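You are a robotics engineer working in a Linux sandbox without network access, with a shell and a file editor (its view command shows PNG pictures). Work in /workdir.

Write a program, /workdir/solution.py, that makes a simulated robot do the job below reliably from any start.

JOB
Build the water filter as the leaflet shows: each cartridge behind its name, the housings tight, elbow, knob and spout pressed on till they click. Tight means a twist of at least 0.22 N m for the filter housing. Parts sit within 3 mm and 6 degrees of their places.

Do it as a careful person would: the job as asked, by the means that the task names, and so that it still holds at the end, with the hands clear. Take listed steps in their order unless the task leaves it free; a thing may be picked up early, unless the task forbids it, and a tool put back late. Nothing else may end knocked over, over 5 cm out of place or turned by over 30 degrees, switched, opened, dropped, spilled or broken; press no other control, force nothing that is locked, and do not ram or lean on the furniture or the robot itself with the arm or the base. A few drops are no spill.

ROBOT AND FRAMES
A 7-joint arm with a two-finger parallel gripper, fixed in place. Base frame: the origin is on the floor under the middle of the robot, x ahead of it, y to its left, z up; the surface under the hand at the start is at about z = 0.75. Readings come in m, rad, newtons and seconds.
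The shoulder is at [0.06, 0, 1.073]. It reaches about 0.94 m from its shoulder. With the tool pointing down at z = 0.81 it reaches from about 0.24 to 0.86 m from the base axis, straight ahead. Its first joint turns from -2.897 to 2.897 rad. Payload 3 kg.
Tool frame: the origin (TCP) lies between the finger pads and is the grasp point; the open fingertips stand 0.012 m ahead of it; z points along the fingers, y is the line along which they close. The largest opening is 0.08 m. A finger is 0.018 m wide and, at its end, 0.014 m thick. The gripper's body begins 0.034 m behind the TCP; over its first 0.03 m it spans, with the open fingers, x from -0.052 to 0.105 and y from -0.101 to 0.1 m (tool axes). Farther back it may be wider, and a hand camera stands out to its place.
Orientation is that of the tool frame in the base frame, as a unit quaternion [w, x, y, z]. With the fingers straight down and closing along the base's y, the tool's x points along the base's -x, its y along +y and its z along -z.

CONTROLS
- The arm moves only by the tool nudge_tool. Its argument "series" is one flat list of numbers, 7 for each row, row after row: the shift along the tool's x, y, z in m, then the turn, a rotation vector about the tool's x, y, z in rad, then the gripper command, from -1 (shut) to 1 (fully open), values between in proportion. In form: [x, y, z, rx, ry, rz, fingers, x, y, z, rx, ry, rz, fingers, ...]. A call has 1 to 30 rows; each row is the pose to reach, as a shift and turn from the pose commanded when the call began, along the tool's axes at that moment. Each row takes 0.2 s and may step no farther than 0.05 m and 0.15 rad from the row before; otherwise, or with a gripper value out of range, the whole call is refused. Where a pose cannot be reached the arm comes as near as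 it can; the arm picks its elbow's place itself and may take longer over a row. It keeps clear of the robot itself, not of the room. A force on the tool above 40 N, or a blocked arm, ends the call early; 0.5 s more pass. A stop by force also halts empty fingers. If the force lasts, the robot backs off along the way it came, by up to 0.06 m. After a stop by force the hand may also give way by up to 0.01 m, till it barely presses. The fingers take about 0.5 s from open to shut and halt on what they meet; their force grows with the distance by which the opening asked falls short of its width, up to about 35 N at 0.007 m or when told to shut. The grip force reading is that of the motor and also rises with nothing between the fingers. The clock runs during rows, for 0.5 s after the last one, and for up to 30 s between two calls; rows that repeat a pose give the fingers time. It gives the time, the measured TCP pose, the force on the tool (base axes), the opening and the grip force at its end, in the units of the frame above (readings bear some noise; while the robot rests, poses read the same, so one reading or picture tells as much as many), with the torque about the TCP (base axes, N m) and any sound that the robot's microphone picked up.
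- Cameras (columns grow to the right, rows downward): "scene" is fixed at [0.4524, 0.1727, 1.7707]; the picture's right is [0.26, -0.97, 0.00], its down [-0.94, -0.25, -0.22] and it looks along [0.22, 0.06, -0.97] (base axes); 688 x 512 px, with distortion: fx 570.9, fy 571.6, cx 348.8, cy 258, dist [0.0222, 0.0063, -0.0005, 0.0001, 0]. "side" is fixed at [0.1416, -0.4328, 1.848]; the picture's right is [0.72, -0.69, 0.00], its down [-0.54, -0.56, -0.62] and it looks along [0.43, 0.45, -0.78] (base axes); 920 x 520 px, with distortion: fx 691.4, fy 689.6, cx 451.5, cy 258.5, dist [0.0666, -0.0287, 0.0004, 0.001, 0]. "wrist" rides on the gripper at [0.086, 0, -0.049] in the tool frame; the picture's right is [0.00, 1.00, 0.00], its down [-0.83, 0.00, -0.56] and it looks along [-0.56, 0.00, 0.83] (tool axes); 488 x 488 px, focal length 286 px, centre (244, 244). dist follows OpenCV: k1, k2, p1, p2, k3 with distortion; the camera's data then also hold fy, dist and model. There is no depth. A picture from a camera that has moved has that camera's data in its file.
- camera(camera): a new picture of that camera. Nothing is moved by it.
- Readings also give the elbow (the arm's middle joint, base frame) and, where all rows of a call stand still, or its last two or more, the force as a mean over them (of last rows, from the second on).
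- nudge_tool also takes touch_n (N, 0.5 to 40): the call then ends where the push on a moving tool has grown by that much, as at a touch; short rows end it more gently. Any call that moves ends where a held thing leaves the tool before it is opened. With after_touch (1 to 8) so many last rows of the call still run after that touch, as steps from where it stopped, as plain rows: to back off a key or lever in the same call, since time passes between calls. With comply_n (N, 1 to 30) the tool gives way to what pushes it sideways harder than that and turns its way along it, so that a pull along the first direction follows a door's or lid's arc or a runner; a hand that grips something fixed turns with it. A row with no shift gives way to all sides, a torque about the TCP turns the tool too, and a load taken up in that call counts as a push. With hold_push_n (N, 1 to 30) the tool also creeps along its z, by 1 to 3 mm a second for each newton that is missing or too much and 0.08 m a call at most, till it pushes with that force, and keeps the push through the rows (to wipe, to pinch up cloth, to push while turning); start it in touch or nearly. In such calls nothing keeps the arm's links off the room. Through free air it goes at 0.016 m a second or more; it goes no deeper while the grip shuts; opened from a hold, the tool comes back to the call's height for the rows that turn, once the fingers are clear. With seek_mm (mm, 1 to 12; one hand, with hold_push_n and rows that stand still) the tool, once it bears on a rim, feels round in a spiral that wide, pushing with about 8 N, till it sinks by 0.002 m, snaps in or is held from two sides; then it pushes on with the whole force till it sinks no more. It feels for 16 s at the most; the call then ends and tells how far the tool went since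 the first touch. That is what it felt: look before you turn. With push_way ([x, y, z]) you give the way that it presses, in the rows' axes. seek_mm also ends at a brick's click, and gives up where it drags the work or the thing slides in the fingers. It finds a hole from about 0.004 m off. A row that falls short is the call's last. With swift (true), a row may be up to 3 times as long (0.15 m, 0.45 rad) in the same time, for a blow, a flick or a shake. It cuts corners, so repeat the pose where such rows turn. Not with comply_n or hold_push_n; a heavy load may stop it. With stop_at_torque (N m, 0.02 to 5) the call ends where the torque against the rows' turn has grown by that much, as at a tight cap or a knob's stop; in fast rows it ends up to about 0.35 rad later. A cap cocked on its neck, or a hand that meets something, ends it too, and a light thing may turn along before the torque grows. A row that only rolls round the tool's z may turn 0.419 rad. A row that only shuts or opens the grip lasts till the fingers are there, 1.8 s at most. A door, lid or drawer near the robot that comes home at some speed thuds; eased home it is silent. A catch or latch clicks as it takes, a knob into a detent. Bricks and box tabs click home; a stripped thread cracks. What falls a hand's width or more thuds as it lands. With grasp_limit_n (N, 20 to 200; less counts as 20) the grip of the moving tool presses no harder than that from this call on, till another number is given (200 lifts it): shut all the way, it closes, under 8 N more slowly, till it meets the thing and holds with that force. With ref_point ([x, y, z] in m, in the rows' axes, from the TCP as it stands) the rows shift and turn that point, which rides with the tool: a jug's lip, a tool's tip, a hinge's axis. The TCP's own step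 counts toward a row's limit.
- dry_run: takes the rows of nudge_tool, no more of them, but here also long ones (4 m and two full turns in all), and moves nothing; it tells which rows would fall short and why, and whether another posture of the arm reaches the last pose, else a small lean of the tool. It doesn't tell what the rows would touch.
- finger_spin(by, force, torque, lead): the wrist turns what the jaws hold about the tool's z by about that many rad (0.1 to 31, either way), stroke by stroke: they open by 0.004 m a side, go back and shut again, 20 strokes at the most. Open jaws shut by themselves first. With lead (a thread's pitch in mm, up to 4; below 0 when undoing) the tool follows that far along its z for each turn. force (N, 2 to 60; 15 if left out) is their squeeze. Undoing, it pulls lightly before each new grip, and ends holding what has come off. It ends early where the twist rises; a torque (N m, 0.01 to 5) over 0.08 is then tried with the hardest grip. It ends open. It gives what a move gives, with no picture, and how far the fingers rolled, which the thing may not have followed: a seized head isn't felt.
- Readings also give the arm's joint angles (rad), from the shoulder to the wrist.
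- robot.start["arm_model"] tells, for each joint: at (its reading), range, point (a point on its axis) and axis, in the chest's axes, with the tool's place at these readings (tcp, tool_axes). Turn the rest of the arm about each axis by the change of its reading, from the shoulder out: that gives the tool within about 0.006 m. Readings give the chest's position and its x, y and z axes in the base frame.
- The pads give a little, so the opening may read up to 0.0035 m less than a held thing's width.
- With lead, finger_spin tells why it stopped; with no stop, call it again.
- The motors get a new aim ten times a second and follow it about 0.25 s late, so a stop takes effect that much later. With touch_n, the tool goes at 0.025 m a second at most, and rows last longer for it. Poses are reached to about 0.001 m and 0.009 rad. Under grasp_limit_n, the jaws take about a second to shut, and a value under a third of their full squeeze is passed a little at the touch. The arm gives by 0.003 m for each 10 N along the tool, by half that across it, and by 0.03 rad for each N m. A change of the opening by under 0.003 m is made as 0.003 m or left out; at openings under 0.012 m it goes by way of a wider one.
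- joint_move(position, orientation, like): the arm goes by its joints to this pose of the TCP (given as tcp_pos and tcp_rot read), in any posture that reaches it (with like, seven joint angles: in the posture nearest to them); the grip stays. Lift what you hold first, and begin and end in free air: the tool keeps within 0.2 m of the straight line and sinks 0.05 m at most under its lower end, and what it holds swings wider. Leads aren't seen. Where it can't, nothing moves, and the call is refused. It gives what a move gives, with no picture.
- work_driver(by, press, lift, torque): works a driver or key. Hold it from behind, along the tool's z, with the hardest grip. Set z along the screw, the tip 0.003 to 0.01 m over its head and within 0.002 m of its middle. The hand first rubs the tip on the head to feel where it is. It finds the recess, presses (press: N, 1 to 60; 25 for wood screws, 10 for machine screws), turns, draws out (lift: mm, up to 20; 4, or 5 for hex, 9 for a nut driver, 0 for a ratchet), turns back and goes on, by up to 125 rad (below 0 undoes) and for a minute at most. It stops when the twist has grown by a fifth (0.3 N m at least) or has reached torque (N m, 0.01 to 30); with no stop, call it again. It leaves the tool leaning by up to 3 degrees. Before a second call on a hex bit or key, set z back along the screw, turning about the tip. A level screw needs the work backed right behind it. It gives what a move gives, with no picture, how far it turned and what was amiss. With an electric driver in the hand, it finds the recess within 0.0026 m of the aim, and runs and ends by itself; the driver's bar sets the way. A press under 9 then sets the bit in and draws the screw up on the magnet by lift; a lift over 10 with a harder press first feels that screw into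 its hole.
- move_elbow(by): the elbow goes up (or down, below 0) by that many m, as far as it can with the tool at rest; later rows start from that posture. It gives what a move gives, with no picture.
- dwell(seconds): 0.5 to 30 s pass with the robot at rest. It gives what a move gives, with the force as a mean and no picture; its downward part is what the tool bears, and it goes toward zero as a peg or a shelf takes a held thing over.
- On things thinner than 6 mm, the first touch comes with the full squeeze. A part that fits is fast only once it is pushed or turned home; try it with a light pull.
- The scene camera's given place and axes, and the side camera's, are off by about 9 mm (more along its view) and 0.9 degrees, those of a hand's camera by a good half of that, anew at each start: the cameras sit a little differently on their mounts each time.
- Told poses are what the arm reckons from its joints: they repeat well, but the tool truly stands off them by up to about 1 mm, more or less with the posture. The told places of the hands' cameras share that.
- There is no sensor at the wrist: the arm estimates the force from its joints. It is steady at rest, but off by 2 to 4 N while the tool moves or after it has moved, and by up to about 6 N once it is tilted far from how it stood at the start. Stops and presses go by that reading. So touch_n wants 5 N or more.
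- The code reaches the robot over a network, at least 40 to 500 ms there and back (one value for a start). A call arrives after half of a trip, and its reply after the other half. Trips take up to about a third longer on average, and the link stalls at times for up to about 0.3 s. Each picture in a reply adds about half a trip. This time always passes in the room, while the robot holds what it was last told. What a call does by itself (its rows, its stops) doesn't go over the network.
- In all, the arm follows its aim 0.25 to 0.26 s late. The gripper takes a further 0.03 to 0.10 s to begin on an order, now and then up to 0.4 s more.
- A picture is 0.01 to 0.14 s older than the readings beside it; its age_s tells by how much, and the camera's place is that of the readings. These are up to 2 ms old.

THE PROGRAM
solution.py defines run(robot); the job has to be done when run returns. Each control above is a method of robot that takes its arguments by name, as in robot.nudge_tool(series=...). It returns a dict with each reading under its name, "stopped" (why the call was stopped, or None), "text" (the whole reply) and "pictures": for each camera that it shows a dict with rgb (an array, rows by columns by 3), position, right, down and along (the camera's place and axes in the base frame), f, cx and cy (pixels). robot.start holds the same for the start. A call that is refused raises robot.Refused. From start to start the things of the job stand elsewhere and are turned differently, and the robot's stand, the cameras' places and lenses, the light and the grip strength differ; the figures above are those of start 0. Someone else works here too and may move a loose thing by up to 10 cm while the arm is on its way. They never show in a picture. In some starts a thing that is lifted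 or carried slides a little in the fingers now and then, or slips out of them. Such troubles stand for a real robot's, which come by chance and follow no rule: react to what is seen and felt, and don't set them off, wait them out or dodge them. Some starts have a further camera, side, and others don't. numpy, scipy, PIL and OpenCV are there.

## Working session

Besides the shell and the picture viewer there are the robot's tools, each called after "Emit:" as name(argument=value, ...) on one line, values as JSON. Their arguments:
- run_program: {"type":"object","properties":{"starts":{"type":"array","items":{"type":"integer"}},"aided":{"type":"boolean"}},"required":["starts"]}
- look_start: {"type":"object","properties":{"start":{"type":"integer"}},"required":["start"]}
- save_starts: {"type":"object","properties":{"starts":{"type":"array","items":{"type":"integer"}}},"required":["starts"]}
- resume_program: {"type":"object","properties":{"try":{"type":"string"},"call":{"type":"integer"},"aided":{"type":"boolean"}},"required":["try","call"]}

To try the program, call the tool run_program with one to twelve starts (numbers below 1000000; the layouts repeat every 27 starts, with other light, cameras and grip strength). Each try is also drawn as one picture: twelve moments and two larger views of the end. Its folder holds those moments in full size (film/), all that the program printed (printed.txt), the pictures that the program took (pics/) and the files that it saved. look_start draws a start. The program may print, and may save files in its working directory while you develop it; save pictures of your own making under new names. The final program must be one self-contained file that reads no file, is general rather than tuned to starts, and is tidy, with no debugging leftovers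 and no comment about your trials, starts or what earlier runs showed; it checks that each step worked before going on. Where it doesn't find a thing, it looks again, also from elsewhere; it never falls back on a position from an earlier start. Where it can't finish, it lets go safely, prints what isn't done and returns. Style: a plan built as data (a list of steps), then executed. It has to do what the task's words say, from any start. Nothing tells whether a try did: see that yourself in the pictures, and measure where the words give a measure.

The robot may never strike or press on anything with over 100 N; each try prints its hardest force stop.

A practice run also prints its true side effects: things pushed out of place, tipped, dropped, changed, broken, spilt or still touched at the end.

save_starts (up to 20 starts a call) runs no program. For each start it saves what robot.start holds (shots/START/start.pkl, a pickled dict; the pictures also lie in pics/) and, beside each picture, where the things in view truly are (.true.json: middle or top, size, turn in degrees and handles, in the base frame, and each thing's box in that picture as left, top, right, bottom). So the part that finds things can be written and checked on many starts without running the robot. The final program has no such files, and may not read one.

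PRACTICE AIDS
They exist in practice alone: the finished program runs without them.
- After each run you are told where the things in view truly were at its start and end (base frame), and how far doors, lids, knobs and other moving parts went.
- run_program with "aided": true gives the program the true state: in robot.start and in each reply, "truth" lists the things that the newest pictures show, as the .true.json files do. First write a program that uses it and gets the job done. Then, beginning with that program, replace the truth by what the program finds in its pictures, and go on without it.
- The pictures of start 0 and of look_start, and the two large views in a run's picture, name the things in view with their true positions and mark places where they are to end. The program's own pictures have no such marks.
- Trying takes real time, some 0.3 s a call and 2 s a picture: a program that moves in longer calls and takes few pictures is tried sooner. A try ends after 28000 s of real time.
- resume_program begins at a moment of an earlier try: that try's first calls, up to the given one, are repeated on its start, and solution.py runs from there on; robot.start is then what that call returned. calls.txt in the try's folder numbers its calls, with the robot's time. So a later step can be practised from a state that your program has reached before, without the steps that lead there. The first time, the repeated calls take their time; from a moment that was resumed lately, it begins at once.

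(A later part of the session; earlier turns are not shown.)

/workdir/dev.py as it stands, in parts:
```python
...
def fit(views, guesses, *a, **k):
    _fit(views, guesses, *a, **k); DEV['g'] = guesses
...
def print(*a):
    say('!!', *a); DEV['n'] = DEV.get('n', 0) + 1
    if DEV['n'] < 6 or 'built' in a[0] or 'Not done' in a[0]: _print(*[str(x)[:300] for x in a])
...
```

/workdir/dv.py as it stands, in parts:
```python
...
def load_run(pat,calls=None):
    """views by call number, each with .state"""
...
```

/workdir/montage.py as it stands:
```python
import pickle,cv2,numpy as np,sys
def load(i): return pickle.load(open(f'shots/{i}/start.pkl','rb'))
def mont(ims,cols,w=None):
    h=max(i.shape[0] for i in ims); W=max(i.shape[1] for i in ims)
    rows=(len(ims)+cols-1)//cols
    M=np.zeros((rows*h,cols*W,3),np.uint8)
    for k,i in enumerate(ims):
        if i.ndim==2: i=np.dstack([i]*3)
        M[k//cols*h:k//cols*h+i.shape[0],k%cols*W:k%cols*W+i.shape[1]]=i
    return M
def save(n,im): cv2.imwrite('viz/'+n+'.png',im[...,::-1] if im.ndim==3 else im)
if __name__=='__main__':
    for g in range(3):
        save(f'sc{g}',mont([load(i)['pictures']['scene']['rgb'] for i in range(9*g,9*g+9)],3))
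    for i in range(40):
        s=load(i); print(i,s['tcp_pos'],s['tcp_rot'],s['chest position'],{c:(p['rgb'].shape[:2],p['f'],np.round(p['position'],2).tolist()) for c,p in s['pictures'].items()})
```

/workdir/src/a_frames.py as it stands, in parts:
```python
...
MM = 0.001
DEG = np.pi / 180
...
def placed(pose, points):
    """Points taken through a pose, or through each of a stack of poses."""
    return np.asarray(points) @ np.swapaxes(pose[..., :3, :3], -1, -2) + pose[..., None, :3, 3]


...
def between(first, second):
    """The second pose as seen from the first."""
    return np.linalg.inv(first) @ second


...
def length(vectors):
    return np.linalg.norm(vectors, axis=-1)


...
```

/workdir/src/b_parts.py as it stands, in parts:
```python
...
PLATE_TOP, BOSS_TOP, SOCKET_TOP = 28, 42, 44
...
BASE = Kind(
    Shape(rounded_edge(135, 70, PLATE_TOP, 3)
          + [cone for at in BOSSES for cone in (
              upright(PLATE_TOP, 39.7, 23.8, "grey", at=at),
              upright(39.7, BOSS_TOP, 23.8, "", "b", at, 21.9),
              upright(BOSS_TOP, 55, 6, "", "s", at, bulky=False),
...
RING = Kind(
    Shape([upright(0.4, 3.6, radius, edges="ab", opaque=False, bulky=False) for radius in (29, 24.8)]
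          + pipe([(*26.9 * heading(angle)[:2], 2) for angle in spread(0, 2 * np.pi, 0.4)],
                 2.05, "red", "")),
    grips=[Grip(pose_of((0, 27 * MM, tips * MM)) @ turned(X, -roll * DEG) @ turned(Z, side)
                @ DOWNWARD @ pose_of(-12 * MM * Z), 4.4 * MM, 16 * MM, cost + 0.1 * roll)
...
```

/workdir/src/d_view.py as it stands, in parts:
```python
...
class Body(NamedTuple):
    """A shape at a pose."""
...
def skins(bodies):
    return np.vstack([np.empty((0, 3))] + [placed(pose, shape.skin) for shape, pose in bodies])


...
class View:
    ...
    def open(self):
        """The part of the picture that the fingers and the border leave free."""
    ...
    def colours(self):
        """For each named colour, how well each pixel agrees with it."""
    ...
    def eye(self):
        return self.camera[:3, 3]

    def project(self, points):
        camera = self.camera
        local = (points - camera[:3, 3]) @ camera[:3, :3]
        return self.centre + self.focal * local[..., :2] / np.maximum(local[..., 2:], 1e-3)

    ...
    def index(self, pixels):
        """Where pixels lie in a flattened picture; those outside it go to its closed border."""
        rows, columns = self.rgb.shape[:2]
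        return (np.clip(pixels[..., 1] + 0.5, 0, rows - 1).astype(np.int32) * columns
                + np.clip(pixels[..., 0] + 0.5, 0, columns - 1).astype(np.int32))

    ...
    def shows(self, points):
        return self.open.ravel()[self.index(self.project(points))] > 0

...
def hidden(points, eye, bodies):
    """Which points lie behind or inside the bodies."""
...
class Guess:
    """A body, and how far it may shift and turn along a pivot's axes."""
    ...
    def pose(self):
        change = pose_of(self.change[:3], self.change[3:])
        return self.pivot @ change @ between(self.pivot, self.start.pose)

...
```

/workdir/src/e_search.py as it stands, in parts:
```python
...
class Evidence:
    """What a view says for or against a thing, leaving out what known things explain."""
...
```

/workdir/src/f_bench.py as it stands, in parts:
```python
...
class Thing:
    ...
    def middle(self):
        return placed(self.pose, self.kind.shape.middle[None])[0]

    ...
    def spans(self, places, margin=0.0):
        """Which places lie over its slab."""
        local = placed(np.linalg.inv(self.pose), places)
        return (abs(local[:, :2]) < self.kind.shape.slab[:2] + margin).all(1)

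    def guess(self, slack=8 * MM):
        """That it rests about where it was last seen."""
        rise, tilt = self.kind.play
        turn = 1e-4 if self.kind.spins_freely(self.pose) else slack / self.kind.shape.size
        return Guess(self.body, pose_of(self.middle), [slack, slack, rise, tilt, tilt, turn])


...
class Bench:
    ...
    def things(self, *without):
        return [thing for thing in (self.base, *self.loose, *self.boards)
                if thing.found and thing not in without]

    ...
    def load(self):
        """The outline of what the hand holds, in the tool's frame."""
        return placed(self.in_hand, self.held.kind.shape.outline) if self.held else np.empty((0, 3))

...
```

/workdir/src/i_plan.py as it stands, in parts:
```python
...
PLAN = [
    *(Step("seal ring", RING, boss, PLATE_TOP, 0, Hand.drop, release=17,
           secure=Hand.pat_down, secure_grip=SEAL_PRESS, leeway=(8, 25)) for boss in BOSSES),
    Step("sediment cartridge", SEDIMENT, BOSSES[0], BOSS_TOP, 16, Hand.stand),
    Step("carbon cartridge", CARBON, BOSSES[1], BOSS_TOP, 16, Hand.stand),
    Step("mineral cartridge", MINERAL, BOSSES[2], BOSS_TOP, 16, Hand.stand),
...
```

```bash
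cd /workdir; cat src/e_search.py dev.py ob.py t22.py t28.py t25.py t19.py sub.py; ls runs
```

```text
# ---------------------------------------------------------------------------------------------
# Searching pictures for a thing
# ---------------------------------------------------------------------------------------------

def peaks(scores, places, apart, count):
    """Indices of the highest scores whose places lie apart."""
    chosen, left = [], np.argsort(-scores)
    while len(left) and len(chosen) < count:
        chosen.append(left[0])
        left = left[length(places[left] - places[left[0]]) > apart]
    return chosen


class Evidence:
    """What a view says for or against a thing, leaving out what known things explain."""

    def __init__(self, view, known, plate=np.empty((0, 3))):
        self.view = view
        self.free = np.float32(view.open * (1 - view.cover(known))).ravel()
        self.on_plate = view.cover(plate).ravel()
        self.grain = self.free * view.grain.ravel()
        self.maps = {}

    def colour(self, name):
        """Agreement with a colour, or with "ground", for each pixel."""
        if name not in self.maps:
            parts = {"green": 1, "wood": 1, "grey": self.on_plate} if name == "ground" else {name: 1}
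            colour = sum(np.float32(self.view.colours[part]).ravel() * weight
                         for part, weight in parts.items())
            doubtful = self.on_plate * np.float32(name in ("grey", "white", "black", "chrome"))
            self.maps[name] = self.free * colour * (1 - 0.45 * doubtful)
        return self.maps[name]

    def pixels_of(self, name):
        rows, columns = np.nonzero(self.colour(name).reshape(self.view.open.shape) > 0.5)
        return np.c_[columns, rows]

    def tally(self, points, names, offsets=np.zeros((1, 3))):
        """For coloured points at each offset: their agreement, and how many of them show."""
        view, camera = self.view, self.view.camera
        local = (np.float32(offsets @ camera[:3, :3])[:, None]
                 + np.float32((points - camera[:3, 3]) @ camera[:3, :3]))
        where = view.index(np.float32(view.centre)
                           + view.focal * local[..., :2] / np.maximum(local[..., 2:], 1e-3))
        agreement = sum((self.colour(name)[where[:, names == name]].sum(1) for name in set(names)),
                        np.zeros(len(offsets)))
        return agreement, self.free[where].sum(1), np.full(len(offsets), len(points))

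    def close_tally(self, body):
        """Tallies of a body's colours, of the ground around it and of its edges."""
        view, eye, (shape, pose) = self.view, self.view.eye, body
        coat, names = placed(pose, some(shape.coat, 300)), some(shape.coat_colour, 300)
        facing = ~hidden(coat + 2 * MM * unit(eye - coat), eye, [body])
        points, tangents = contour(body, eye)
        visible = ~hidden(points, eye, [body])
        points, tangents = points[visible], tangents[visible]
        aside = (3 * MM + 0.03 * shape.size) * unit(np.cross(tangents, eye - points))
        around = np.vstack([points + aside, points - aside])
        around = around[~hidden(around + 0.2 * unit(around - eye), eye, [body])]
        pixels, along = view.directions(points, tangents)
        edge = view.index(pixels)
        agreement = (self.grain[edge] * (along @ [1, -1j]) ** 2).real.sum()
        return (self.tally(coat[facing], names[facing]),
                self.tally(around, np.full(len(around), shape.ground)),
                ([agreement], [self.free[edge].sum()], [len(edge)]))


def share(tallies):
    """The agreement over several views; a thing that hardly shows in any gets little."""
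    agreement, seen, tried = np.swapaxes(tallies, 0, 1)
    return agreement.sum(0) / np.maximum(seen.sum(0), 0.6 * tried.mean(0) + 1e-6)


def likeness(evidence, body):
    """How much the pictures look like the body, from about 0 to 1."""
    tallies = [each.close_tally(body) for each in evidence if each.view.takes_in(body)]
    if not tallies:
        return 0.0
    colour, ground, edges = (share(part)[0] for part in zip(*tallies))
    return 0.5 * colour * (0.2 + 0.8 * ground) + 0.5 * edges * (0.3 + 0.7 * colour)


def glance(evidence, inside, names, around, ground, places):
    """A quick score at each place: the colours of some points, and ground at others."""
    colour = share([each.tally(inside, names, places) for each in evidence])
    return colour * (0.1 + share([each.tally(around, np.full(len(around), ground), places)
                                  for each in evidence]))


def stances(evidence, kind, rest, grounds):
    """Promising poses of a thing in one of its rests. A ground is a height and a test of places."""
    shape, coat = kind.shape, placed(rest, kind.shape.coat)
    top = np.argmax(coat[:, 2] - 0.01 * length(coat - coat.mean(0)) - (shape.coat_colour == "chrome"))
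    rest, anchor = shifted(rest, coat[top] * [-1, -1, 0]), coat[top] * Z
    places = [np.empty((0, 3))]
    for height, spans in grounds:
        seen = np.vstack([each.view.onto_level(each.pixels_of(shape.coat_colour[top]), height + anchor[2])
                          for each in evidence])
        cells = np.unique(np.round(seen[:, :2] / kind.spacing) @ [1, 1j]) * kind.spacing
        seen = np.c_[cells.real, cells.imag, np.full(len(cells), height)]
        places.append(seen[spans(seen)])
    places = np.vstack(places)
    around = some(Relief(placed(rest, shape.skin), -1).fringe(2 + (shape.size > 0.1)), 24)
    inside, names = placed(rest, some(shape.coat, 24)), some(shape.coat_colour, 24)
    peak, peak_names = anchor + 0.5 * kind.spacing * circle(Z, 3), shape.coat_colour[[top] * 3]
    yaws, weights = [0.0], 0.2 + share([each.tally(peak, peak_names, places) for each in evidence])
    if not kind.spins_freely(rest):
        yaws = spread(0, 2 * np.pi, min(2 * kind.spacing / shape.size, 20 * DEG))[1:]
        halo = anchor + np.percentile(length(around[:, :2]), 25) * circle(Z, 12)
        scores = glance(evidence, peak, peak_names, halo, shape.ground, places)
        places, weights = places[np.argsort(-scores)[:800]], 1.0
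    scores, poses = [], []
    for yaw in yaws:
        turn = turned(Z, yaw)
        score = weights * glance(evidence, placed(turn, inside), names, placed(turn, around),
                                 shape.ground, places)
        for best in peaks(score, places, 1.9 * kind.spacing, 3 + 20 // len(yaws)):
            scores.append(score[best])
            poses.append(shifted(turn @ rest, places[best]))
    return distinct(kind, np.array(scores), poses, 0.12, 20)


def distinct(kind, scores, poses, apart, count):
    """The best poses that differ from each other by some share of the thing's size."""
    shape = kind.shape
    marks = [placed(pose, shape.middle + shape.size * np.array([Z, -Z, Y * (not kind.round)])).ravel()
             for pose in poses]
    return [poses[k] for k in peaks(scores, np.array(marks), apart * shape.size, count)]


def candidates(evidence, kind, grounds, count):
    """The likeliest poses of a kind of thing."""
    poses = [pose for rest in kind.rests for pose in stances(evidence, kind, rest, grounds)]
    scores = np.array([likeness(evidence, Body(kind.shape, pose)) for pose in poses])
    return distinct(kind, scores, poses, 0.3, count)


# ---- development only ----
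import pickle, time, traceback, sys, resource
def usage(): return 'cpu %.0f rss %.0f' % (time.process_time(), resource.getrusage(0).ru_maxrss / 1000)

KNOWN = ('time', 'tcp_pos', 'tcp_rot', 'wrist_force', 'torque', 'gripper_width', 'finger_force', 'joint angles', 'elbow', 'joints allow', 'chest', 'mean force', 'stops so far', 'mean torque')


class Proxy:
    """Records everything for offline study."""
    def __init__(self, robot):
        self._r, self.log, self.Refused = robot, [], robot.Refused
        self.start = robot.start
        self.truth = []
        self._keep('start', {}, robot.start)

    def _keep(self, name, kw, r):
        r = dict(r)
        r['pictures'] = {c: dict(p, rgb=cv2.imencode('.jpg', np.asarray(p['rgb']), [cv2.IMWRITE_JPEG_QUALITY, 97, cv2.IMWRITE_JPEG_SAMPLING_FACTOR, cv2.IMWRITE_JPEG_SAMPLING_FACTOR_444])[1]) for c, p in (r.get('pictures') or {}).items() if name == 'camera' or c == 'scene'}
        if r.get('truth'): self.truth = r['truth']
        self.log.append((name, kw, r))
        if name not in ('camera', 'start'):
            extra = [l for l in r['text'].split('\n') if l and not l.startswith(KNOWN)]
            if extra: say('   ', name, {k: v for k, v in kw.items() if k != 'series'}, 'z=%.4f' % r['tcp_pos'][2], 'F', r['wrist_force'], 'w', r['gripper_width'], ' | '.join(extra).replace('the force on the tool changed by as much as was asked', 'TOUCH').replace("; the commanded pose now lies on the row's line, as far along as the tool got", ''))

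    def __getattr__(self, name):
        def call(**kw):
            r = getattr(self._r, name)(**kw)
            self._keep(name, kw, r)
            return r
        return call


DEV = dict(lines=[], states=[])
def say(*a):
    with open('trace.txt', 'a') as f:
        f.write(f"[{len(DEV['robot'].log) - 1 if 'robot' in DEV else 0}] " + ' '.join(map(str, a)) + '\n')
def mm(v): return np.round(np.asarray(v) * 1000, 1).tolist()
def dg(v): return np.round(np.degrees(v), 1).tolist()
def terr(thing):
    T = [t for t in DEV['robot'].truth if thing.name.split()[0] in t['name'] and 'centre' in t]
    if not T or thing.pose is None: return ''
    m = thing.middle if thing.name != 'base' else thing.pose[:3, 3] + 0.029 * Z
    t = min(T, key=lambda t: length(m - t['centre']))
    return f"err{mm(m - t['centre'])}" + ('' if thing.name == 'base' else f" z{t['foot_top_z'][0]} t{t.get('tilt')}" + ('' if thing.kind.round else f" y{t['yaw']}"))
def wrap(cls, name, after=None, before=None):
    f = getattr(cls, name)
    def g(self, *a, **k):
        pre = before(self, *a, **k) if before else None
        r = f(self, *a, **k)
        if after: after(self, r, pre, *a, **k)
        return r
    setattr(cls, name, g)
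_fit = fit
def fit(views, guesses, *a, **k):
    _fit(views, guesses, *a, **k); DEV['g'] = guesses
def state(b):
    DEV['states'].append(dict(call=len(DEV['robot'].log) - 1, off=b.mount.offset, cast=b.mount.cast, things=[(t.name, t.pose, t.found) for t in (b.base, *b.boards, *b.loose)], held=b.held and b.held.name, grip=b.grip and tuple(b.grip), holders=b.holders, tray=b.tray and b.boards.index(b.tray), fence=b.fence))
wrap(Bench, 'snap', lambda s, r, p: state(s))
wrap(Bench, 'support', lambda s, r, p, t, v: say('  support', t.name, '%.2f' % r, terr(t)))
wrap(Bench, 'spot', lambda s, r, p, t, v, near=None: DEV.get('surveyed') and say('  spot', t.name, r, len(v), terr(t)) or (not r and say('  MISSED', t.name)))
wrap(Bench, 'find', None, lambda s, t: say('  FIND', t.name))
wrap(Bench, 'has_stayed', lambda s, r, p, t, v: say('  stayed', t.name, r, '%.2f' % s.likeness(t, v), terr(t)))
wrap(Bench, 'survey', lambda s, r, p: (DEV.update(surveyed=1), say('survey t=%.0f' % s.arm.reading['time'], mm(s.mount.offset[:3, 3]), dg(turn_of(s.mount.offset)))))
wrap(Hand, 'grasp', lambda s, r, p, t, g, v: say('  grasped w=%.1f' % (s.arm.width * 1000), 'bias', mm(s.hold.bias[:3, 3]), dg(turn_of(s.hold.bias)), '%.2f' % s.hold.clarity), lambda s, t, g, v: say('  grasp', t.name, 'w%.0f' % (g.width * 1000), 'lean', dg(length(lean_and_spin(t.pose @ g.tool)[0]))))
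def _held(s, r, p, v):
    b = s.bench; d = b.in_hand @ np.linalg.inv(p); b.bodies()
    say('  hold', *((mm(d[:3, 3]), dg(turn_of(d))) if r > 1e-6 else ()), 'sup %.2f' % DEV['g'][0].support, terr(b.held))
wrap(Hand, 'check_hold', _held, lambda s, v: s.bench.in_hand)
wrap(Hand, 'bring', None, lambda s, p: say('  bring to', p.carrier.name if p.carrier else 'table', 'lean', dg(length(lean_and_spin(s.over(p, 0))[0]))))
wrap(Builder, 'inspect', lambda s, r, p, t, seat: say('  inspect', t.name, mm(s.to_do[0].misfit(s.bench.base, t)[:2]), dg(s.to_do[0].misfit(s.bench.base, t)[2]), 'sup', [round(g.support, 2) for g in DEV['g']], terr(t)))
wrap(Builder, 'do', None, lambda s, st: say('STEP', st.name, 't=%.0f' % s.bench.arm.reading['time'], usage()))
wrap(Arm, 'feel', lambda s, r, p, *a, **k: r > 0.0015 and say('  feel left %.1f' % (r * 1000)))
_print = print
def print(*a):
    say('!!', *a); DEV['n'] = DEV.get('n', 0) + 1
    if DEV['n'] < 6 or 'built' in a[0] or 'Not done' in a[0]: _print(*[str(x)[:300] for x in a])
_run = run
def run(robot):
    DEV['robot'] = robot = Proxy(robot)
    try:
        _run(robot)
    except Exception:
        print(traceback.format_exc())
    say('END', usage())
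    pickle.dump(robot.log, open('log.pkl', 'wb'))
    pickle.dump(DEV['states'], open('states.pkl', 'wb'))
wrap(Builder, 'strain', lambda s, r, p, sh: say('  strain', mm(sh), '%.1f' % r))
wrap(Arm, 'push_down', lambda s, r, p, *a: say('  pushed', a, mm((s.pose - p)[:3, 3]), 'F', s.force, 't=%.0f' % s.reading['time']), lambda s, *a: s.pose)
# offline bench from a run: bench_at(pat, call) -> bench, views by call
from dv import *
def rundir(pat): return sorted(glob.glob(f'/workdir/runs/{pat}'))[-1]
def survey_end(pat):
    for l in open(rundir(pat)+'/trace.txt'):
        if '] survey t=' in l: return int(l[1:l.index(']')])
def bench_at(pat,call=None,table=True):
    d=rundir(pat); log=pickle.load(open(d+'/log.pkl','rb')); S=pickle.load(open(d+'/states.pkl','rb')); end=survey_end(pat)
    first=min((s for s in S if s['call']>end),key=lambda s:s['call'])
    class R: start=log[0][2]
    R.start['pictures']['scene']['rgb']=cv2.imdecode(R.start['pictures']['scene']['rgb'],1)
    V=load_run(pat,lambda s:s['call']<=end); views=list(V.values())
    b=Bench(R,[Thing(n,KINDS[n]) for n,p,f in first['things'][3:]])
    for v in views: v.mount=b.mount
    def put(s):
        b.mount.offset,b.mount.cast=s['off'],s['cast']
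        for t,(n,p,f) in zip((b.base,*b.boards),s['things']): t.pose,t.found=p,f
        b.loose=[Thing(n,KINDS[n],p,f) for n,p,f in s['things'][3:]]
    put(first); b.note_holders()
    if table: b.map_table(views)
    if call is not None: put(max((s for s in S if s['call']<=call),key=lambda s:s['call']))
    return b,views
def truth_of(views,name):
    return [t for v in views for t in v.truth or [] if name in t['name']]
from dv import *
import re
for d in sorted(glob.glob('runs/017*')):
    if not os.path.exists(d+'/states.pkl'): continue
    calls=[int(l[1:l.index(']')]) for l in open(d+'/trace.txt') if 'inspect seal' in l]
    S=[s['call'] for s in pickle.load(open(d+'/states.pkl','rb'))]
    for c in calls:
        prev=S[S.index(c)-1]; V=load_run(d[5:],[prev,c]); views=list(V.values()); v=views[-1]
        base=v.things[0]; g=base.guess(); fit(views,[g]); base.pose=g.pose
        ring=min([t for t in v.things if t.name=='seal ring'],key=lambda t:abs(t.pose[2,3]-.778)+(1 if not base.spans(t.middle[None])[0] else 0))
        T=min([t for t in v.truth if 'ring' in t['name']],key=lambda t:length(ring.middle-t['centre']))
        seat=min([base.pose@s.seat for s in PLAN[:3]],key=lambda p:length(p[:3,3]-ring.middle))
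        out=[]
        for axis in [0*X,*circle(Z,6)]:
            p=seat@pose_of(6.5*MM*Z*length(axis),13*DEG*axis)
            g=Guess(Body(RING.shape,p),p,np.r_[np.array([1.5,1.5,2])*MM,np.array([4,4,.01])*DEG]); fit(views,[g],[base.body],blur=3)
            o=between(seat,g.pose); out.append((g.support,np.degrees(np.arccos(o[2,2])),o[2,3]*1000,np.degrees(np.arctan2(-g.pose[1,2],-g.pose[0,2]))))
        b=max(out)
        hold=[s for s in S if s<prev][-1]; tool=load_run(d[5:],[hold])[hold].tool
        print(d[9:],c,'true tilt',T.get('tilt'),'flat: sup %.2f tilt %.0f h %.1f'%out[0][:3],'best: sup %.2f tilt %.0f h %.1f high side %.0f'%b,'held side %.0f'%np.degrees(np.arctan2(*(tool-seat)[1::-1,3])))
from ob import *
b,V=bench_at('017_start31',97); W=load_run('017_start31',[105,108]); vs=list(W.values())
for v in vs: v.mount=b.mount
B=Builder.__new__(Builder); B.bench=b; B.hand=Hand(b); B.arm=b.arm; B.to_do=list(PLAN)
it=iter(vs); b.look_at_thing=lambda *a,**k: next(it)
th=[t for t in b.loose if t.kind is RING][0]; st=PLAN[1]
t0=time.time(); B.inspect(th,st.seat); print(np.array(st.misfit(b.base,th))*[1000,1000,57.3],st.is_engaged(b.base,th),st.is_home(b.base,th),time.time()-t0)
def follow(poses,**o):
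    b.arm.pose=list(poses)[-1]; print('  ->',(b.arm.pose[:3,3]*1000).round(1),b.arm.pose[:3,1],b.arm.opening,o)
b.arm.follow=follow; b.arm.raise_elbow=lambda:None
B.hand.pat_down(th,b.base.pose@st.seat); print(th.pose[:3,2])
import resource; print(resource.getrusage(0).ru_maxrss/1000)
print(B.strain(np.zeros(3)))
from t19 import *
pat,call=sys.argv[1].split(':'); b,V=bench_at(pat,int(call)); assembled(b,11); th=b.loose[-1]; r=Route(b,th,PLAN[-1].goal(b.base)); L=b.arm.linkage
print(th.pose, 'spot',r.free_spot())
def why(tool,o):
    tools=tool[None]; st=max(L.stretch(tool),L.stretch(tool@BACK_OUT)); F=finger_points(tools,o); H=placed(tools,HAND); j,m,fa=L.solve(tools); back=BACK_OUT[2,3]*tools[:,None,:3,2]; body=np.concatenate([H,fa],1)
    return f'tilt {np.degrees(np.arccos(-tool[2,2])):.0f} y {tool[2,1]:.2f} st {st:.3f} fing {r.room.firm.gap(F)[0]*1000:.1f} hand {r.room.firm.gap(H)[0]*1000:.0f} arm {r.room.firm.gap(fa)[0]*1000:.0f} m {m[0]:.2f} in {b.indoors(body[:, ::7] + back, 0.02)[0]} heap {r.room.heaped.gap(body)[0]*1000:.0f}'
c=r.room.rate(th.kind,[th.pose])[0][0]
for k,g in enumerate(th.kind.grips):
    t=th.pose@g.tool
    if t[2,2]<-.4 and abs(t[2,1])<.3: print(k,'w%.0f'%(g.width*1000),(g.tool[:3,3]*1000).round(),why(t,g.opening),'cost %.0f direct %.0f detour %.0f'%(c[k],r.direct[k],r.detour[0][k]))
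from ob import *
def desc(tool): 
    l,s=lean_and_spin(tool); return f'l{np.degrees(length(l)):.0f}'
def assembled(b,upto=9):
    for step in PLAN[:upto]:
        n=sum(s.kind is step.kind for s in PLAN[PLAN.index(step):]); T=[t for t in b.loose if t.kind is step.kind]
        if len(T)>=n: b.join_to_base(T[0],step.seat)
        else: b.base.kind=replace(b.base.kind,shape=b.base.kind.shape.joined(step.kind.shape,step.seat))
def walk(b,th,step):
    txt=''; ok=False; keep=th.pose
    try:
        for leg in range(6):
            b.held=None; r=Route(b,th,step.goal(b.base)); txt+=f' <{r.direct.min():.0f}>' if not leg else ''; g=r.first_grip()
            if g is None: raise Mishap('no grip')
            tool=th.pose@g.tool; c=r.room.costs(tool[None],np.array([g.opening]))[0]
            b.held,b.grip=th,g; b.arm.pose=tool; r=Route(b,th,step.goal(b.base)); d=r.destination()
            txt+=f' [w{g.width*1000:.0f} {desc(tool)} {c:.0f}->{desc(d.pose@g.tool)} '+('goal %.0f]'%r.direct[0] if d.carrier is b.base else 'holder]' if d.carrier else 'table]')
            if d.carrier is b.base: ok=True; break
            th.pose=next(rs for p,rs in r.stops() if any(np.allclose(p.local@s,d.local) for s in (SPINS if th.kind.round else SPINS[:1])))
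    except Mishap as e:
        c=r.room.rate(th.kind,[th.pose])[0][0]
        txt+=f' FAIL {e} grips here {np.isfinite(c).sum()} min {c.min():.0f} detour {r.detour[0].min():.0f}'
    b.held=None; th.pose=keep
    return ok,txt
if __name__=='__main__':
  for a in sys.argv[1:]:
    pat,call=a.split(':'); b,V=bench_at(pat,int(call)); assembled(b); print(pat,'heaps',len(b.heaps),'clear',len(b.clear))
    for step in PLAN[9:]:
        th=next((t for t in b.loose if t.kind is step.kind),None)
        if th is None: b.base.kind=replace(b.base.kind,shape=b.base.kind.shape.joined(step.kind.shape,step.seat)); continue
        t0=time.time(); print('  ',th.name,'r %.2f'%b.arm.linkage.radius(th.middle),walk(b,th,step)[1],'%.0fs'%(time.time()-t0)); b.join_to_base(th,step.seat)
def sub(path, *pairs):
    path='/workdir/src/'+path if '/' not in path else path
    s=open(path).read()
    for a,b in pairs:
        assert s.count(a)==1, (path,a,s.count(a))
        s=s.replace(a,b)
    open(path,'w').write(s)
def cut(path, first, last, new):
    path='/workdir/src/'+path if '/' not in path else path
    s=open(path).read(); a=s.index(first); b=s.index(last,a) if last else len(s)
    open(path,'w').write(s[:a]+new+s[b:])
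003_start5
004_start0
005_start1
006_start1
007_start14
008_start1
009_start1
010_start0
010_start5
011_start10
011_start12
011_start13
011_start14
011_start16
011_start2
011_start20
011_start22
011_start25
011_start3
011_start4
011_start7
012_start4
012_start7
013_start0
013_start10
013_start13
013_start14
013_start2
013_start20
013_start25
013_start5
014_start1
014_start6
015_start1
015_start6
016_start0
016_start10
016_start13
016_start14
016_start16
016_start2
016_start20
016_start23
016_start7
016_start8
017_start23
017_start27
017_start29
017_start30
017_start31
017_start32
017_start34
017_start36
017_start37
017_start40
017_start41
017_start47
018_start56
018_start57
018_start58
018_start59
018_start61
018_start64
018_start67
018_start68
018_start74
```

```bash
cd /workdir; cat dv.py mk.sh tv.sh; grep -h "inspect seal" runs/018_start5[67]/trace.txt | head -40
```

```text
import pickle,glob,time,sys,os
exec(''.join(open(f'/workdir/src/{f}').read() for f in sorted(os.listdir('/workdir/src')) if f.endswith('.py')))
from montage import mont,save
from cam import bright
np.set_printoptions(precision=3,suppress=True,linewidth=170)
def surveys(): return {int(f.split('start')[1].split('/')[0]):f for f in sorted(glob.glob('/workdir/runs/01[01]*/survey.pkl'))}
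def load_survey(i):
    d=pickle.load(open(surveys()[i],'rb')); mount=Mount(); views=[]; T={}
    for l in d['log']:
        p=l['pic']; p['rgb']=cv2.imdecode(p['rgb'],1)
        for t in l['truth'] or []: T[t['name'],tuple(np.round(t['centre'],2))]=t
        if l['cam']=='wrist':
            F=finger_points(l['tool'][None],l['width'])[0]; views.append(View(p,mount,np.split(F,2)))
    d['start']['pictures']['scene']['rgb']=cv2.imdecode(d['start']['pictures']['scene']['rgb'],1)
    return d,mount,views,list(T.values())
def draw(view,bodies,others=(),sc=1,crop=False,g=0.7):
    P=[contour(b,view.eye)[0] for b in bodies]
    im=bright(view.rgb,g); lo=np.zeros(2,int)
    if P:
        P=np.vstack(P); P=P[view.shows(P)&~hidden(P,view.eye,[*bodies,*others])]; uv=view.project(P)
    else: uv=np.zeros((0,2))
    if crop and len(uv):
        lo=np.maximum(uv.min(0)-14,0).astype(int); hi=np.minimum(uv.max(0)+14,488).astype(int); sc=crop/(hi-lo).max(); im=im[lo[1]:hi[1],lo[0]:hi[0]]
    im=cv2.resize(im,None,fx=sc,fy=sc,interpolation=cv2.INTER_CUBIC)
    for u in (uv-lo+0.5)*sc-0.5: cv2.circle(im,(int(u[0]*8),int(u[1]*8)),7,(255,255,0),-1,cv2.LINE_AA,3)
    return im
def tpose(t,z=None): return pose_of((*t['centre'][:2],t['foot_top_z'][0] if z is None else z),t['yaw']*DEG*Z)
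def load_log(pat):
    log=pickle.load(open(sorted(glob.glob(f'/workdir/runs/{pat}/log.pkl'))[-1],'rb'))
    for n,k,r in log:
        for p in r['pictures'].values(): p['rgb']=cv2.imdecode(p['rgb'],1)
    return log
def log_views(log,mount):
    """views with tool, width, truth, call number"""
    out=[]
    for c,(n,k,r) in enumerate(log):
        if 'tcp_pos' in r: tool=pose_of(r['tcp_pos'],Rotation.from_quat(np.roll(r['tcp_rot'],-1)).as_rotvec()); w=r['gripper_width']
        if n=='camera' and 'wrist' in r['pictures']:
            v=View(r['pictures']['wrist'],mount,np.split(finger_points(tool[None],w)[0],2)); v.tool,v.width,v.truth,v.call=tool,w,r.get('truth'),c; out.append(v)
    return out
def all_truth(views):
    T={}
    for v in views:
        for t in v.truth or []: T[t['name'],tuple(np.round(t['centre'],2))]=t
    return list(T.values())
def sheet(views,cols=4,sc=.75,bodies=None):
    ims=[]
    for v in views:
        im=np.ascontiguousarray(np.uint8(draw(v,bodies or [],sc=sc,g=.8))); cv2.putText(im,str(v.call),(4,18),0,.6,(255,255,0),2); ims.append(im)
    save('m',mont(ims,cols))
KINDS={'seal ring':RING,'sediment cartridge':SEDIMENT,'carbon cartridge':CARBON,'mineral cartridge':MINERAL,'housing':HOUSING,'elbow':ELBOW,'knob':KNOB,'spout':SPOUT,'base':BASE,'board':BOARD}
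def load_run(pat,calls=None):
    """views by call number, each with .state"""
    d=sorted(glob.glob(f'/workdir/runs/{pat}'))[-1]
    log=pickle.load(open(d+'/log.pkl','rb')); S={s['call']:s for s in pickle.load(open(d+'/states.pkl','rb'))}; out={}
    for c,(n,k,r) in enumerate(log):
        if 'tcp_pos' in r: tool=pose_of(r['tcp_pos'],Rotation.from_quat(np.roll(r['tcp_rot'],-1)).as_rotvec()); w=r['gripper_width']
        if c in S and (calls is None or (calls(S[c]) if callable(calls) else c in calls)):
            m=Mount(); m.offset,m.cast=S[c]['off'],S[c]['cast']; p=dict(r['pictures']['wrist']); p['rgb']=cv2.imdecode(p['rgb'],1)
            v=View(p,m,np.split(finger_points(tool[None],w)[0],2)); v.tool,v.width,v.truth,v.call,v.state=tool,w,r.get('truth'),c,S[c]
            v.things=[Thing(n,KINDS[n],p,f) for n,p,f in S[c]['things']]
            v.held=S[c]['held'] and Thing(S[c]['held'],KINDS[S[c]['held']],tool@np.linalg.inv(S[c]['grip'][0]),True)
            out[c]=v
    return out
def label(im,t):
    im=np.ascontiguousarray(np.uint8(im)); cv2.putText(im,str(t),(4,18),0,.6,(255,255,0),2); return im
cd /workdir; cat src/*.py dev.py > solution.py && python -c "import solution"
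# tv.sh RUN from-pattern nlines
grep -v "support base\|support board\|nudge_tool {'touch\|strain" runs/$1/trace.txt | sed -e "s/, 'push_way': \[[^]]*\]//; s/the tool went since the first touch/went/; s/; the commanded pose.*//" | cut -c1-${W:-140} | awk -v p="$2" '$0~p{f=1} f' | head -$3
[109]   inspect seal ring [0.6, -3.0] 13.2 sup [0.68] err[-1.5, 1.5, -2.8] z0.778 t0
[125]   inspect seal ring [0.5, -2.4] 13.2 sup [0.7] err[-0.2, 0.7, -2.4] z0.778 t0
[141]   inspect seal ring [0.4, -2.7] 13.1 sup [0.68] err[-1.3, 1.1, -2.4] z0.778 t0
[158]   inspect seal ring [0.8, -3.2] 13.0 sup [0.75] err[0.2, 1.7, -3.1] z0.778 t0
[176]   inspect seal ring [0.6, -3.2] 13.0 sup [0.81] err[-0.1, 1.0, -3.4] z0.778 t0
[195]   inspect seal ring [0.6, -2.9] 13.4 sup [0.84] err[0.4, 1.4, -2.8] z0.778 t0
[212]   inspect seal ring [0.2, -2.7] 12.9 sup [0.67] err[-1.3, 1.2, -2.4] z0.778 t0
[228]   inspect seal ring [0.4, -2.9] 13.1 sup [0.8] err[0.5, 1.2, -2.7] z0.778 t0
[244]   inspect seal ring [0.3, -2.8] 13.0 sup [0.8] err[0.3, 1.3, -2.9] z0.778 t0
[262]   inspect seal ring [0.5, -2.8] 13.2 sup [0.67] err[-1.0, 0.9, -2.4] z0.778 t0
[276]   inspect seal ring [0.8, -3.3] 13.0 sup [0.74] err[0.2, 1.7, -3.1] z0.778 t0
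[290]   inspect seal ring [0.4, -3.2] 13.3 sup [0.83] err[-0.1, 1.5, -3.3] z0.778 t0
[116]   inspect seal ring [0.3, -0.5] 0.5 sup [0.86] err[-0.8, 0.3, -0.2] z0.778 t0
[158]   inspect seal ring [0.6, -1.8] 12.3 sup [0.86] err[-0.8, 0.5, -1.4] z0.778 t0
[175]   inspect seal ring [0.5, -2.0] 13.2 sup [0.87] err[-1.3, 1.0, -1.6] z0.778 t0
[190]   inspect seal ring [0.6, -2.8] 13.0 sup [0.88] err[-1.0, 0.5, -2.5] z0.778 t0
[207]   inspect seal ring [0.8, -1.7] 12.4 sup [0.87] err[-1.2, 0.1, -1.4] z0.778 t0
[224]   inspect seal ring [0.9, -2.9] 12.7 sup [0.87] err[-0.5, 0.4, -2.5] z0.778 t0
[243]   inspect seal ring [0.8, -2.0] 12.8 sup [0.85] err[-0.6, 0.7, -1.7] z0.778 t0
[260]   inspect seal ring [0.9, -0.6] 13.3 sup [0.84] err[-0.9, 0.4, -0.3] z0.778 t0
[279]   inspect seal ring [0.7, -1.9] 13.3 sup [0.85] err[-0.3, 0.6, -1.6] z0.778 t0
[294]   inspect seal ring [0.4, -2.1] 13.3 sup [0.85] err[-1.3, -0.3, -1.6] z0.778 t0
[308]   inspect seal ring [0.3, -2.4] 13.2 sup [0.9] err[-1.0, -0.2, -2.1] z0.778 t0
[325]   inspect seal ring [1.0, -3.0] 12.7 sup [0.89] err[-0.9, 0.6, -2.6] z0.778 t0
[343]   inspect seal ring [0.9, -2.6] 13.2 sup [0.9] err[-0.3, 0.9, -2.2] z0.778 t0
```

```bash
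cd /workdir; export OMP_NUM_THREADS=1; cat > t29.py <<'EOF'
from dv import *
import re
pats=sys.argv[1:]
for d in sorted(sum((glob.glob('runs/'+p) for p in pats),[])):
    if not os.path.exists(d+'/states.pkl'): continue
    calls=[int(l[1:l.index(']')]) for l in open(d+'/trace.txt') if 'inspect seal' in l][:7]
    S=[s['call'] for s in pickle.load(open(d+'/states.pkl','rb'))]
    VV=load_run(d[5:],calls+[S[S.index(c)-1] for c in calls])
    for c in calls:
        prev=S[S.index(c)-1]; views=[VV[prev],VV[c]]; v=views[-1]
        base=v.things[0]; g=base.guess(); fit(views,[g]); base.pose=g.pose
        ring=min([t for t in v.things if t.name=='seal ring'],key=lambda t:abs(t.pose[2,3]-.778)+(1 if not base.spans(t.middle[None])[0] else 0))
        T=min([t for t in v.truth if 'ring' in t['name']],key=lambda t:length(ring.middle-t['centre']))
        seat=min([base.pose@s.seat for s in PLAN[:3]],key=lambda p:length(p[:3,3]-ring.middle))
        out=[]
        sk=skins([base.body]); flat=BASE.shape.skin[:,2]==PLATE_TOP*MM
        ev=[Evidence(w,np.empty((0,3)),sk) for w in views]
        for f in [np.eye(4),*RING.faults]:
            p=seat@f
            g=Guess(Body(RING.shape,p),p,np.r_[np.array([1.5,1.5,.7])*MM,np.array([1.5,1.5,.01])*DEG]); fit(views,[g],[base.body],blur=3)
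            o=between(seat,g.pose)
            red=[]
            for w in views:
                P=placed(g.pose,RING.shape.coat); k=w.shows(P)&~hidden(P,w.eye,[base.body]); red.append(np.float32(w.colours['red']).ravel()[w.index(w.project(P[k]))])
            out.append((g.support,np.degrees(np.arccos(o[2,2])),o[2,3]*1000,np.concatenate(red).mean()))
        b=max(out[1:]); r=max(out[1:],key=lambda o:o[3])
        print(d[5:],c,'true t%s z%s'%(T.get('tilt'),T['centre'][2]),'| flat sup %.2f tilt %.0f h %.1f red %.2f'%out[0],'| sup %.2f tilt %.0f h %.1f red %.2f'%b,'| red %.2f'%r[3],flush=True)
EOF
python t29.py '017*' > o1.txt 2>&1 & python t29.py '018*' > o2.txt 2>&1; wait; cat o1.txt o2.txt
```

```text
017_start23 81 true t0 z0.78 | flat sup 0.80 tilt 1 h -0.7 red 0.92 | sup 0.64 tilt 14 h 4.1 red 0.73 | red 0.74
017_start23 112 true t0 z0.78 | flat sup 0.81 tilt 0 h -0.5 red 0.91 | sup 0.66 tilt 12 h 4.2 red 0.73 | red 0.77
017_start23 142 true t0 z0.78 | flat sup 0.82 tilt 1 h -0.4 red 0.91 | sup 0.65 tilt 13 h 4.5 red 0.73 | red 0.73
017_start27 84 true t16 z0.788 | flat sup 0.72 tilt 1 h 0.8 red 0.84 | sup 0.85 tilt 15 h 7.0 red 0.98 | red 0.98
017_start27 115 true t0 z0.78 | flat sup 0.91 tilt 0 h 0.0 red 0.91 | sup 0.78 tilt 14 h 4.7 red 0.74 | red 0.75
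017_start27 144 true t0 z0.78 | flat sup 0.89 tilt 0 h -0.2 red 0.93 | sup 0.73 tilt 13 h 4.6 red 0.75 | red 0.76
017_start30 101 true t15 z0.787 | flat sup 0.71 tilt 2 h 1.3 red 0.98 | sup 0.82 tilt 14 h 6.7 red 0.99 | red 0.99
017_start30 106 true t15 z0.787 | flat sup 0.73 tilt 2 h 1.3 red 0.97 | sup 0.79 tilt 14 h 6.8 red 0.99 | red 0.99
017_start30 112 true t15 z0.787 | flat sup 0.71 tilt 2 h 1.4 red 0.98 | sup 0.79 tilt 14 h 6.8 red 0.99 | red 0.99
017_start30 116 true t15 z0.787 | flat sup 0.74 tilt 2 h 1.4 red 0.98 | sup 0.79 tilt 14 h 6.7 red 0.99 | red 0.99
017_start30 122 true t15 z0.787 | flat sup 0.73 tilt 2 h 1.2 red 0.98 | sup 0.78 tilt 14 h 6.8 red 0.99 | red 0.99
017_start31 79 true t0 z0.78 | flat sup 0.86 tilt 1 h -0.3 red 0.93 | sup 0.68 tilt 13 h 4.7 red 0.75 | red 0.77
017_start31 108 true t14 z0.787 | flat sup 0.72 tilt 0 h 1.1 red 0.89 | sup 0.79 tilt 14 h 6.5 red 0.99 | red 0.99
017_start31 137 true t14 z0.787 | flat sup 0.69 tilt 2 h 0.1 red 0.76 | sup 0.82 tilt 15 h 6.8 red 0.99 | red 0.99
017_start32 82 true t13 z0.786 | flat sup 0.77 tilt 2 h 1.3 red 0.95 | sup 0.79 tilt 14 h 6.1 red 0.95 | red 0.95
017_start32 87 true t13 z0.786 | flat sup 0.78 tilt 2 h 1.2 red 0.95 | sup 0.82 tilt 13 h 5.9 red 0.96 | red 0.96
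017_start32 93 true t13 z0.786 | flat sup 0.77 tilt 2 h 1.3 red 0.96 | sup 0.82 tilt 13 h 6.1 red 0.96 | red 0.96
017_start32 97 true t13 z0.786 | flat sup 0.78 tilt 2 h 1.3 red 0.94 | sup 0.82 tilt 14 h 6.1 red 0.95 | red 0.95
017_start32 103 true t13 z0.786 | flat sup 0.78 tilt 2 h 1.1 red 0.95 | sup 0.83 tilt 14 h 5.7 red 0.95 | red 0.95
017_start32 129 true t14 z0.787 | flat sup 0.76 tilt 2 h 1.3 red 0.89 | sup 0.84 tilt 15 h 7.3 red 0.97 | red 0.97
017_start32 134 true t14 z0.787 | flat sup 0.76 tilt 1 h 1.4 red 0.88 | sup 0.84 tilt 15 h 7.2 red 0.97 | red 0.97
017_start34 104 true t0 z0.78 | flat sup 0.77 tilt 1 h -0.5 red 0.93 | sup 0.62 tilt 16 h 4.8 red 0.73 | red 0.75
017_start34 132 true t0 z0.78 | flat sup 0.78 tilt 1 h -0.5 red 0.91 | sup 0.64 tilt 13 h 4.7 red 0.73 | red 0.76
017_start34 159 true t0 z0.78 | flat sup 0.80 tilt 1 h -0.6 red 0.93 | sup 0.66 tilt 14 h 4.2 red 0.76 | red 0.76
017_start36 83 true t12 z0.786 | flat sup 0.73 tilt 1 h 0.5 red 0.81 | sup 0.83 tilt 14 h 6.0 red 0.97 | red 0.97
017_start36 111 true t0 z0.78 | flat sup 0.90 tilt 0 h -0.4 red 0.93 | sup 0.74 tilt 13 h 4.0 red 0.81 | red 0.81
017_start36 141 true t12 z0.786 | flat sup 0.73 tilt 1 h 0.6 red 0.77 | sup 0.82 tilt 13 h 5.9 red 0.96 | red 0.96
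017_start37 81 true t0 z0.78 | flat sup 0.72 tilt 1 h -0.2 red 0.88 | sup 0.62 tilt 16 h 4.8 red 0.67 | red 0.74
017_start37 109 true t0 z0.78 | flat sup 0.69 tilt 1 h -0.3 red 0.88 | sup 0.59 tilt 13 h 5.7 red 0.70 | red 0.70
017_start37 136 true t0 z0.78 | flat sup 0.72 tilt 0 h -0.4 red 0.88 | sup 0.61 tilt 13 h 5.0 red 0.70 | red 0.71
018_start56 109 true t0 z0.78 | flat sup 0.68 tilt 1 h -0.6 red 0.87 | sup 0.57 tilt 17 h 4.3 red 0.65 | red 0.71
018_start56 125 true t0 z0.78 | flat sup 0.67 tilt 1 h -0.4 red 0.88 | sup 0.56 tilt 14 h 5.0 red 0.68 | red 0.71
018_start56 141 true t0 z0.78 | flat sup 0.69 tilt 1 h -0.6 red 0.88 | sup 0.57 tilt 17 h 4.8 red 0.65 | red 0.71
018_start56 158 true t0 z0.78 | flat sup 0.71 tilt 1 h -0.7 red 0.90 | sup 0.58 tilt 16 h 4.7 red 0.66 | red 0.72
018_start56 176 true t0 z0.78 | flat sup 0.67 tilt 1 h -0.7 red 0.88 | sup 0.57 tilt 14 h 4.7 red 0.69 | red 0.71
018_start56 195 true t0 z0.78 | flat sup 0.71 tilt 1 h -0.6 red 0.89 | sup 0.59 tilt 16 h 5.1 red 0.66 | red 0.73
018_start56 212 true t0 z0.78 | flat sup 0.67 tilt 1 h -0.5 red 0.88 | sup 0.56 tilt 17 h 4.4 red 0.65 | red 0.71
018_start57 116 true t0 z0.78 | flat sup 0.85 tilt 0 h -0.3 red 0.92 | sup 0.69 tilt 13 h 4.5 red 0.73 | red 0.76
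018_start57 158 true t0 z0.78 | flat sup 0.81 tilt 0 h 0.1 red 0.92 | sup 0.66 tilt 16 h 4.2 red 0.72 | red 0.75
018_start57 175 true t0 z0.78 | flat sup 0.82 tilt 1 h -0.2 red 0.93 | sup 0.66 tilt 15 h 5.0 red 0.70 | red 0.76
018_start57 190 true t0 z0.78 | flat sup 0.83 tilt 1 h -0.4 red 0.94 | sup 0.66 tilt 14 h 4.5 red 0.74 | red 0.76
018_start57 207 true t0 z0.78 | flat sup 0.82 tilt 0 h -0.5 red 0.93 | sup 0.68 tilt 16 h 4.2 red 0.70 | red 0.75
018_start57 224 true t0 z0.78 | flat sup 0.83 tilt 2 h -0.4 red 0.93 | sup 0.68 tilt 14 h 4.9 red 0.74 | red 0.76
018_start57 243 true t0 z0.78 | flat sup 0.84 tilt 1 h -0.5 red 0.94 | sup 0.64 tilt 17 h 5.0 red 0.70 | red 0.77
018_start58 98 true t0 z0.78 | flat sup 0.86 tilt 0 h -0.2 red 0.93 | sup 0.71 tilt 14 h 4.8 red 0.76 | red 0.78
018_start58 141 true t0 z0.78 | flat sup 0.84 tilt 0 h -0.4 red 0.95 | sup 0.68 tilt 13 h 3.9 red 0.79 | red 0.79
018_start58 159 true t0 z0.78 | flat sup 0.86 tilt 1 h -0.3 red 0.96 | sup 0.69 tilt 14 h 5.0 red 0.76 | red 0.79
018_start58 202 true t0 z0.78 | flat sup 0.86 tilt 1 h -0.3 red 0.96 | sup 0.68 tilt 14 h 4.1 red 0.77 | red 0.79
018_start59 90 true t0 z0.78 | flat sup 0.77 tilt 1 h -0.7 red 0.95 | sup 0.60 tilt 14 h 4.9 red 0.74 | red 0.77
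018_start59 107 true t0 z0.78 | flat sup 0.75 tilt 0 h -0.5 red 0.95 | sup 0.64 tilt 14 h 5.1 red 0.74 | red 0.77
018_start59 125 true t0 z0.78 | flat sup 0.73 tilt 1 h -0.5 red 0.94 | sup 0.59 tilt 14 h 4.5 red 0.74 | red 0.78
018_start59 141 true t0 z0.78 | flat sup 0.74 tilt 1 h -0.6 red 0.93 | sup 0.60 tilt 16 h 4.5 red 0.71 | red 0.76
018_start59 159 true t0 z0.78 | flat sup 0.75 tilt 1 h -0.5 red 0.93 | sup 0.62 tilt 14 h 4.9 red 0.74 | red 0.76
018_start59 175 true t0 z0.78 | flat sup 0.78 tilt 1 h -0.8 red 0.93 | sup 0.62 tilt 16 h 4.2 red 0.72 | red 0.74
018_start59 191 true t0 z0.78 | flat sup 0.74 tilt 1 h -0.4 red 0.92 | sup 0.61 tilt 16 h 4.7 red 0.72 | red 0.75
018_start61 115 true t0 z0.78 | flat sup 0.85 tilt 1 h -0.4 red 0.93 | sup 0.67 tilt 15 h 5.0 red 0.73 | red 0.77
018_start61 134 true t0 z0.78 | flat sup 0.85 tilt 0 h -0.7 red 0.93 | sup 0.65 tilt 13 h 4.5 red 0.74 | red 0.78
018_start61 150 true t0 z0.78 | flat sup 0.82 tilt 1 h -0.3 red 0.94 | sup 0.68 tilt 14 h 4.3 red 0.73 | red 0.76
018_start61 169 true t0 z0.78 | flat sup 0.81 tilt 1 h -0.3 red 0.94 | sup 0.66 tilt 13 h 4.8 red 0.75 | red 0.77
018_start61 185 true t0 z0.78 | flat sup 0.84 tilt 1 h -0.2 red 0.93 | sup 0.68 tilt 13 h 4.7 red 0.75 | red 0.79
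018_start61 204 true t0 z0.78 | flat sup 0.83 tilt 0 h -0.3 red 0.93 | sup 0.68 tilt 14 h 4.6 red 0.75 | red 0.78
018_start61 219 true t0 z0.78 | flat sup 0.82 tilt 1 h -0.2 red 0.95 | sup 0.66 tilt 14 h 4.4 red 0.79 | red 0.79
018_start64 99 true t0 z0.78 | flat sup 0.79 tilt 2 h -0.5 red 0.91 | sup 0.65 tilt 14 h 4.0 red 0.75 | red 0.75
018_start64 139 true t15 z0.787 | flat sup 0.62 tilt 2 h -0.8 red 0.74 | sup 0.69 tilt 15 h 6.5 red 0.98 | red 0.98
018_start64 154 true t0 z0.78 | flat sup 0.77 tilt 1 h -0.2 red 0.90 | sup 0.63 tilt 17 h 5.0 red 0.66 | red 0.73
018_start64 172 true t0 z0.78 | flat sup 0.76 tilt 2 h -0.3 red 0.91 | sup 0.65 tilt 14 h 3.7 red 0.77 | red 0.77
018_start64 213 true t0 z0.78 | flat sup 0.75 tilt 2 h -0.6 red 0.94 | sup 0.62 tilt 16 h 4.9 red 0.74 | red 0.77
018_start64 230 true t0 z0.78 | flat sup 0.80 tilt 0 h -0.6 red 0.92 | sup 0.67 tilt 14 h 4.7 red 0.69 | red 0.74
018_start64 248 true t0 z0.78 | flat sup 0.73 tilt 2 h -0.5 red 0.91 | sup 0.63 tilt 13 h 5.7 red 0.68 | red 0.74
018_start67 115 true t0 z0.78 | flat sup 0.92 tilt 1 h -0.0 red 0.94 | sup 0.75 tilt 14 h 5.2 red 0.73 | red 0.75
018_start67 155 true t0 z0.78 | flat sup 0.91 tilt 1 h -0.1 red 0.94 | sup 0.74 tilt 13 h 4.7 red 0.76 | red 0.79
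018_start67 195 true t0 z0.78 | flat sup 0.89 tilt 1 h -0.2 red 0.97 | sup 0.74 tilt 14 h 4.9 red 0.76 | red 0.78
018_start68 124 true t0 z0.78 | flat sup 0.87 tilt 2 h -0.4 red 0.94 | sup 0.71 tilt 14 h 3.8 red 0.79 | red 0.81
018_start68 167 true t0 z0.78 | flat sup 0.87 tilt 1 h -0.6 red 0.93 | sup 0.72 tilt 14 h 4.1 red 0.75 | red 0.78
018_start68 212 true t0 z0.78 | flat sup 0.89 tilt 1 h -0.3 red 0.95 | sup 0.75 tilt 13 h 4.5 red 0.78 | red 0.80
018_start74 93 true t0 z0.78 | flat sup 0.85 tilt 1 h -0.2 red 0.89 | sup 0.72 tilt 13 h 4.7 red 0.73 | red 0.74
018_start74 135 true t0 z0.78 | flat sup 0.85 tilt 1 h -0.3 red 0.90 | sup 0.71 tilt 13 h 4.6 red 0.73 | red 0.75
018_start74 154 true t0 z0.78 | flat sup 0.81 tilt 1 h 0.2 red 0.87 | sup 0.69 tilt 14 h 4.7 red 0.73 | red 0.73
018_start74 170 true t0 z0.78 | flat sup 0.83 tilt 1 h -0.4 red 0.88 | sup 0.70 tilt 16 h 4.1 red 0.64 | red 0.73
018_start74 186 true t0 z0.78 | flat sup 0.83 tilt 0 h -0.4 red 0.89 | sup 0.70 tilt 14 h 4.7 red 0.74 | red 0.74
018_start74 200 true t0 z0.78 | flat sup 0.83 tilt 0 h -0.2 red 0.89 | sup 0.69 tilt 13 h 5.0 red 0.71 | red 0.72
018_start74 217 true t0 z0.78 | flat sup 0.82 tilt 1 h -0.2 red 0.87 | sup 0.69 tilt 14 h 4.5 red 0.73 | red 0.73
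```

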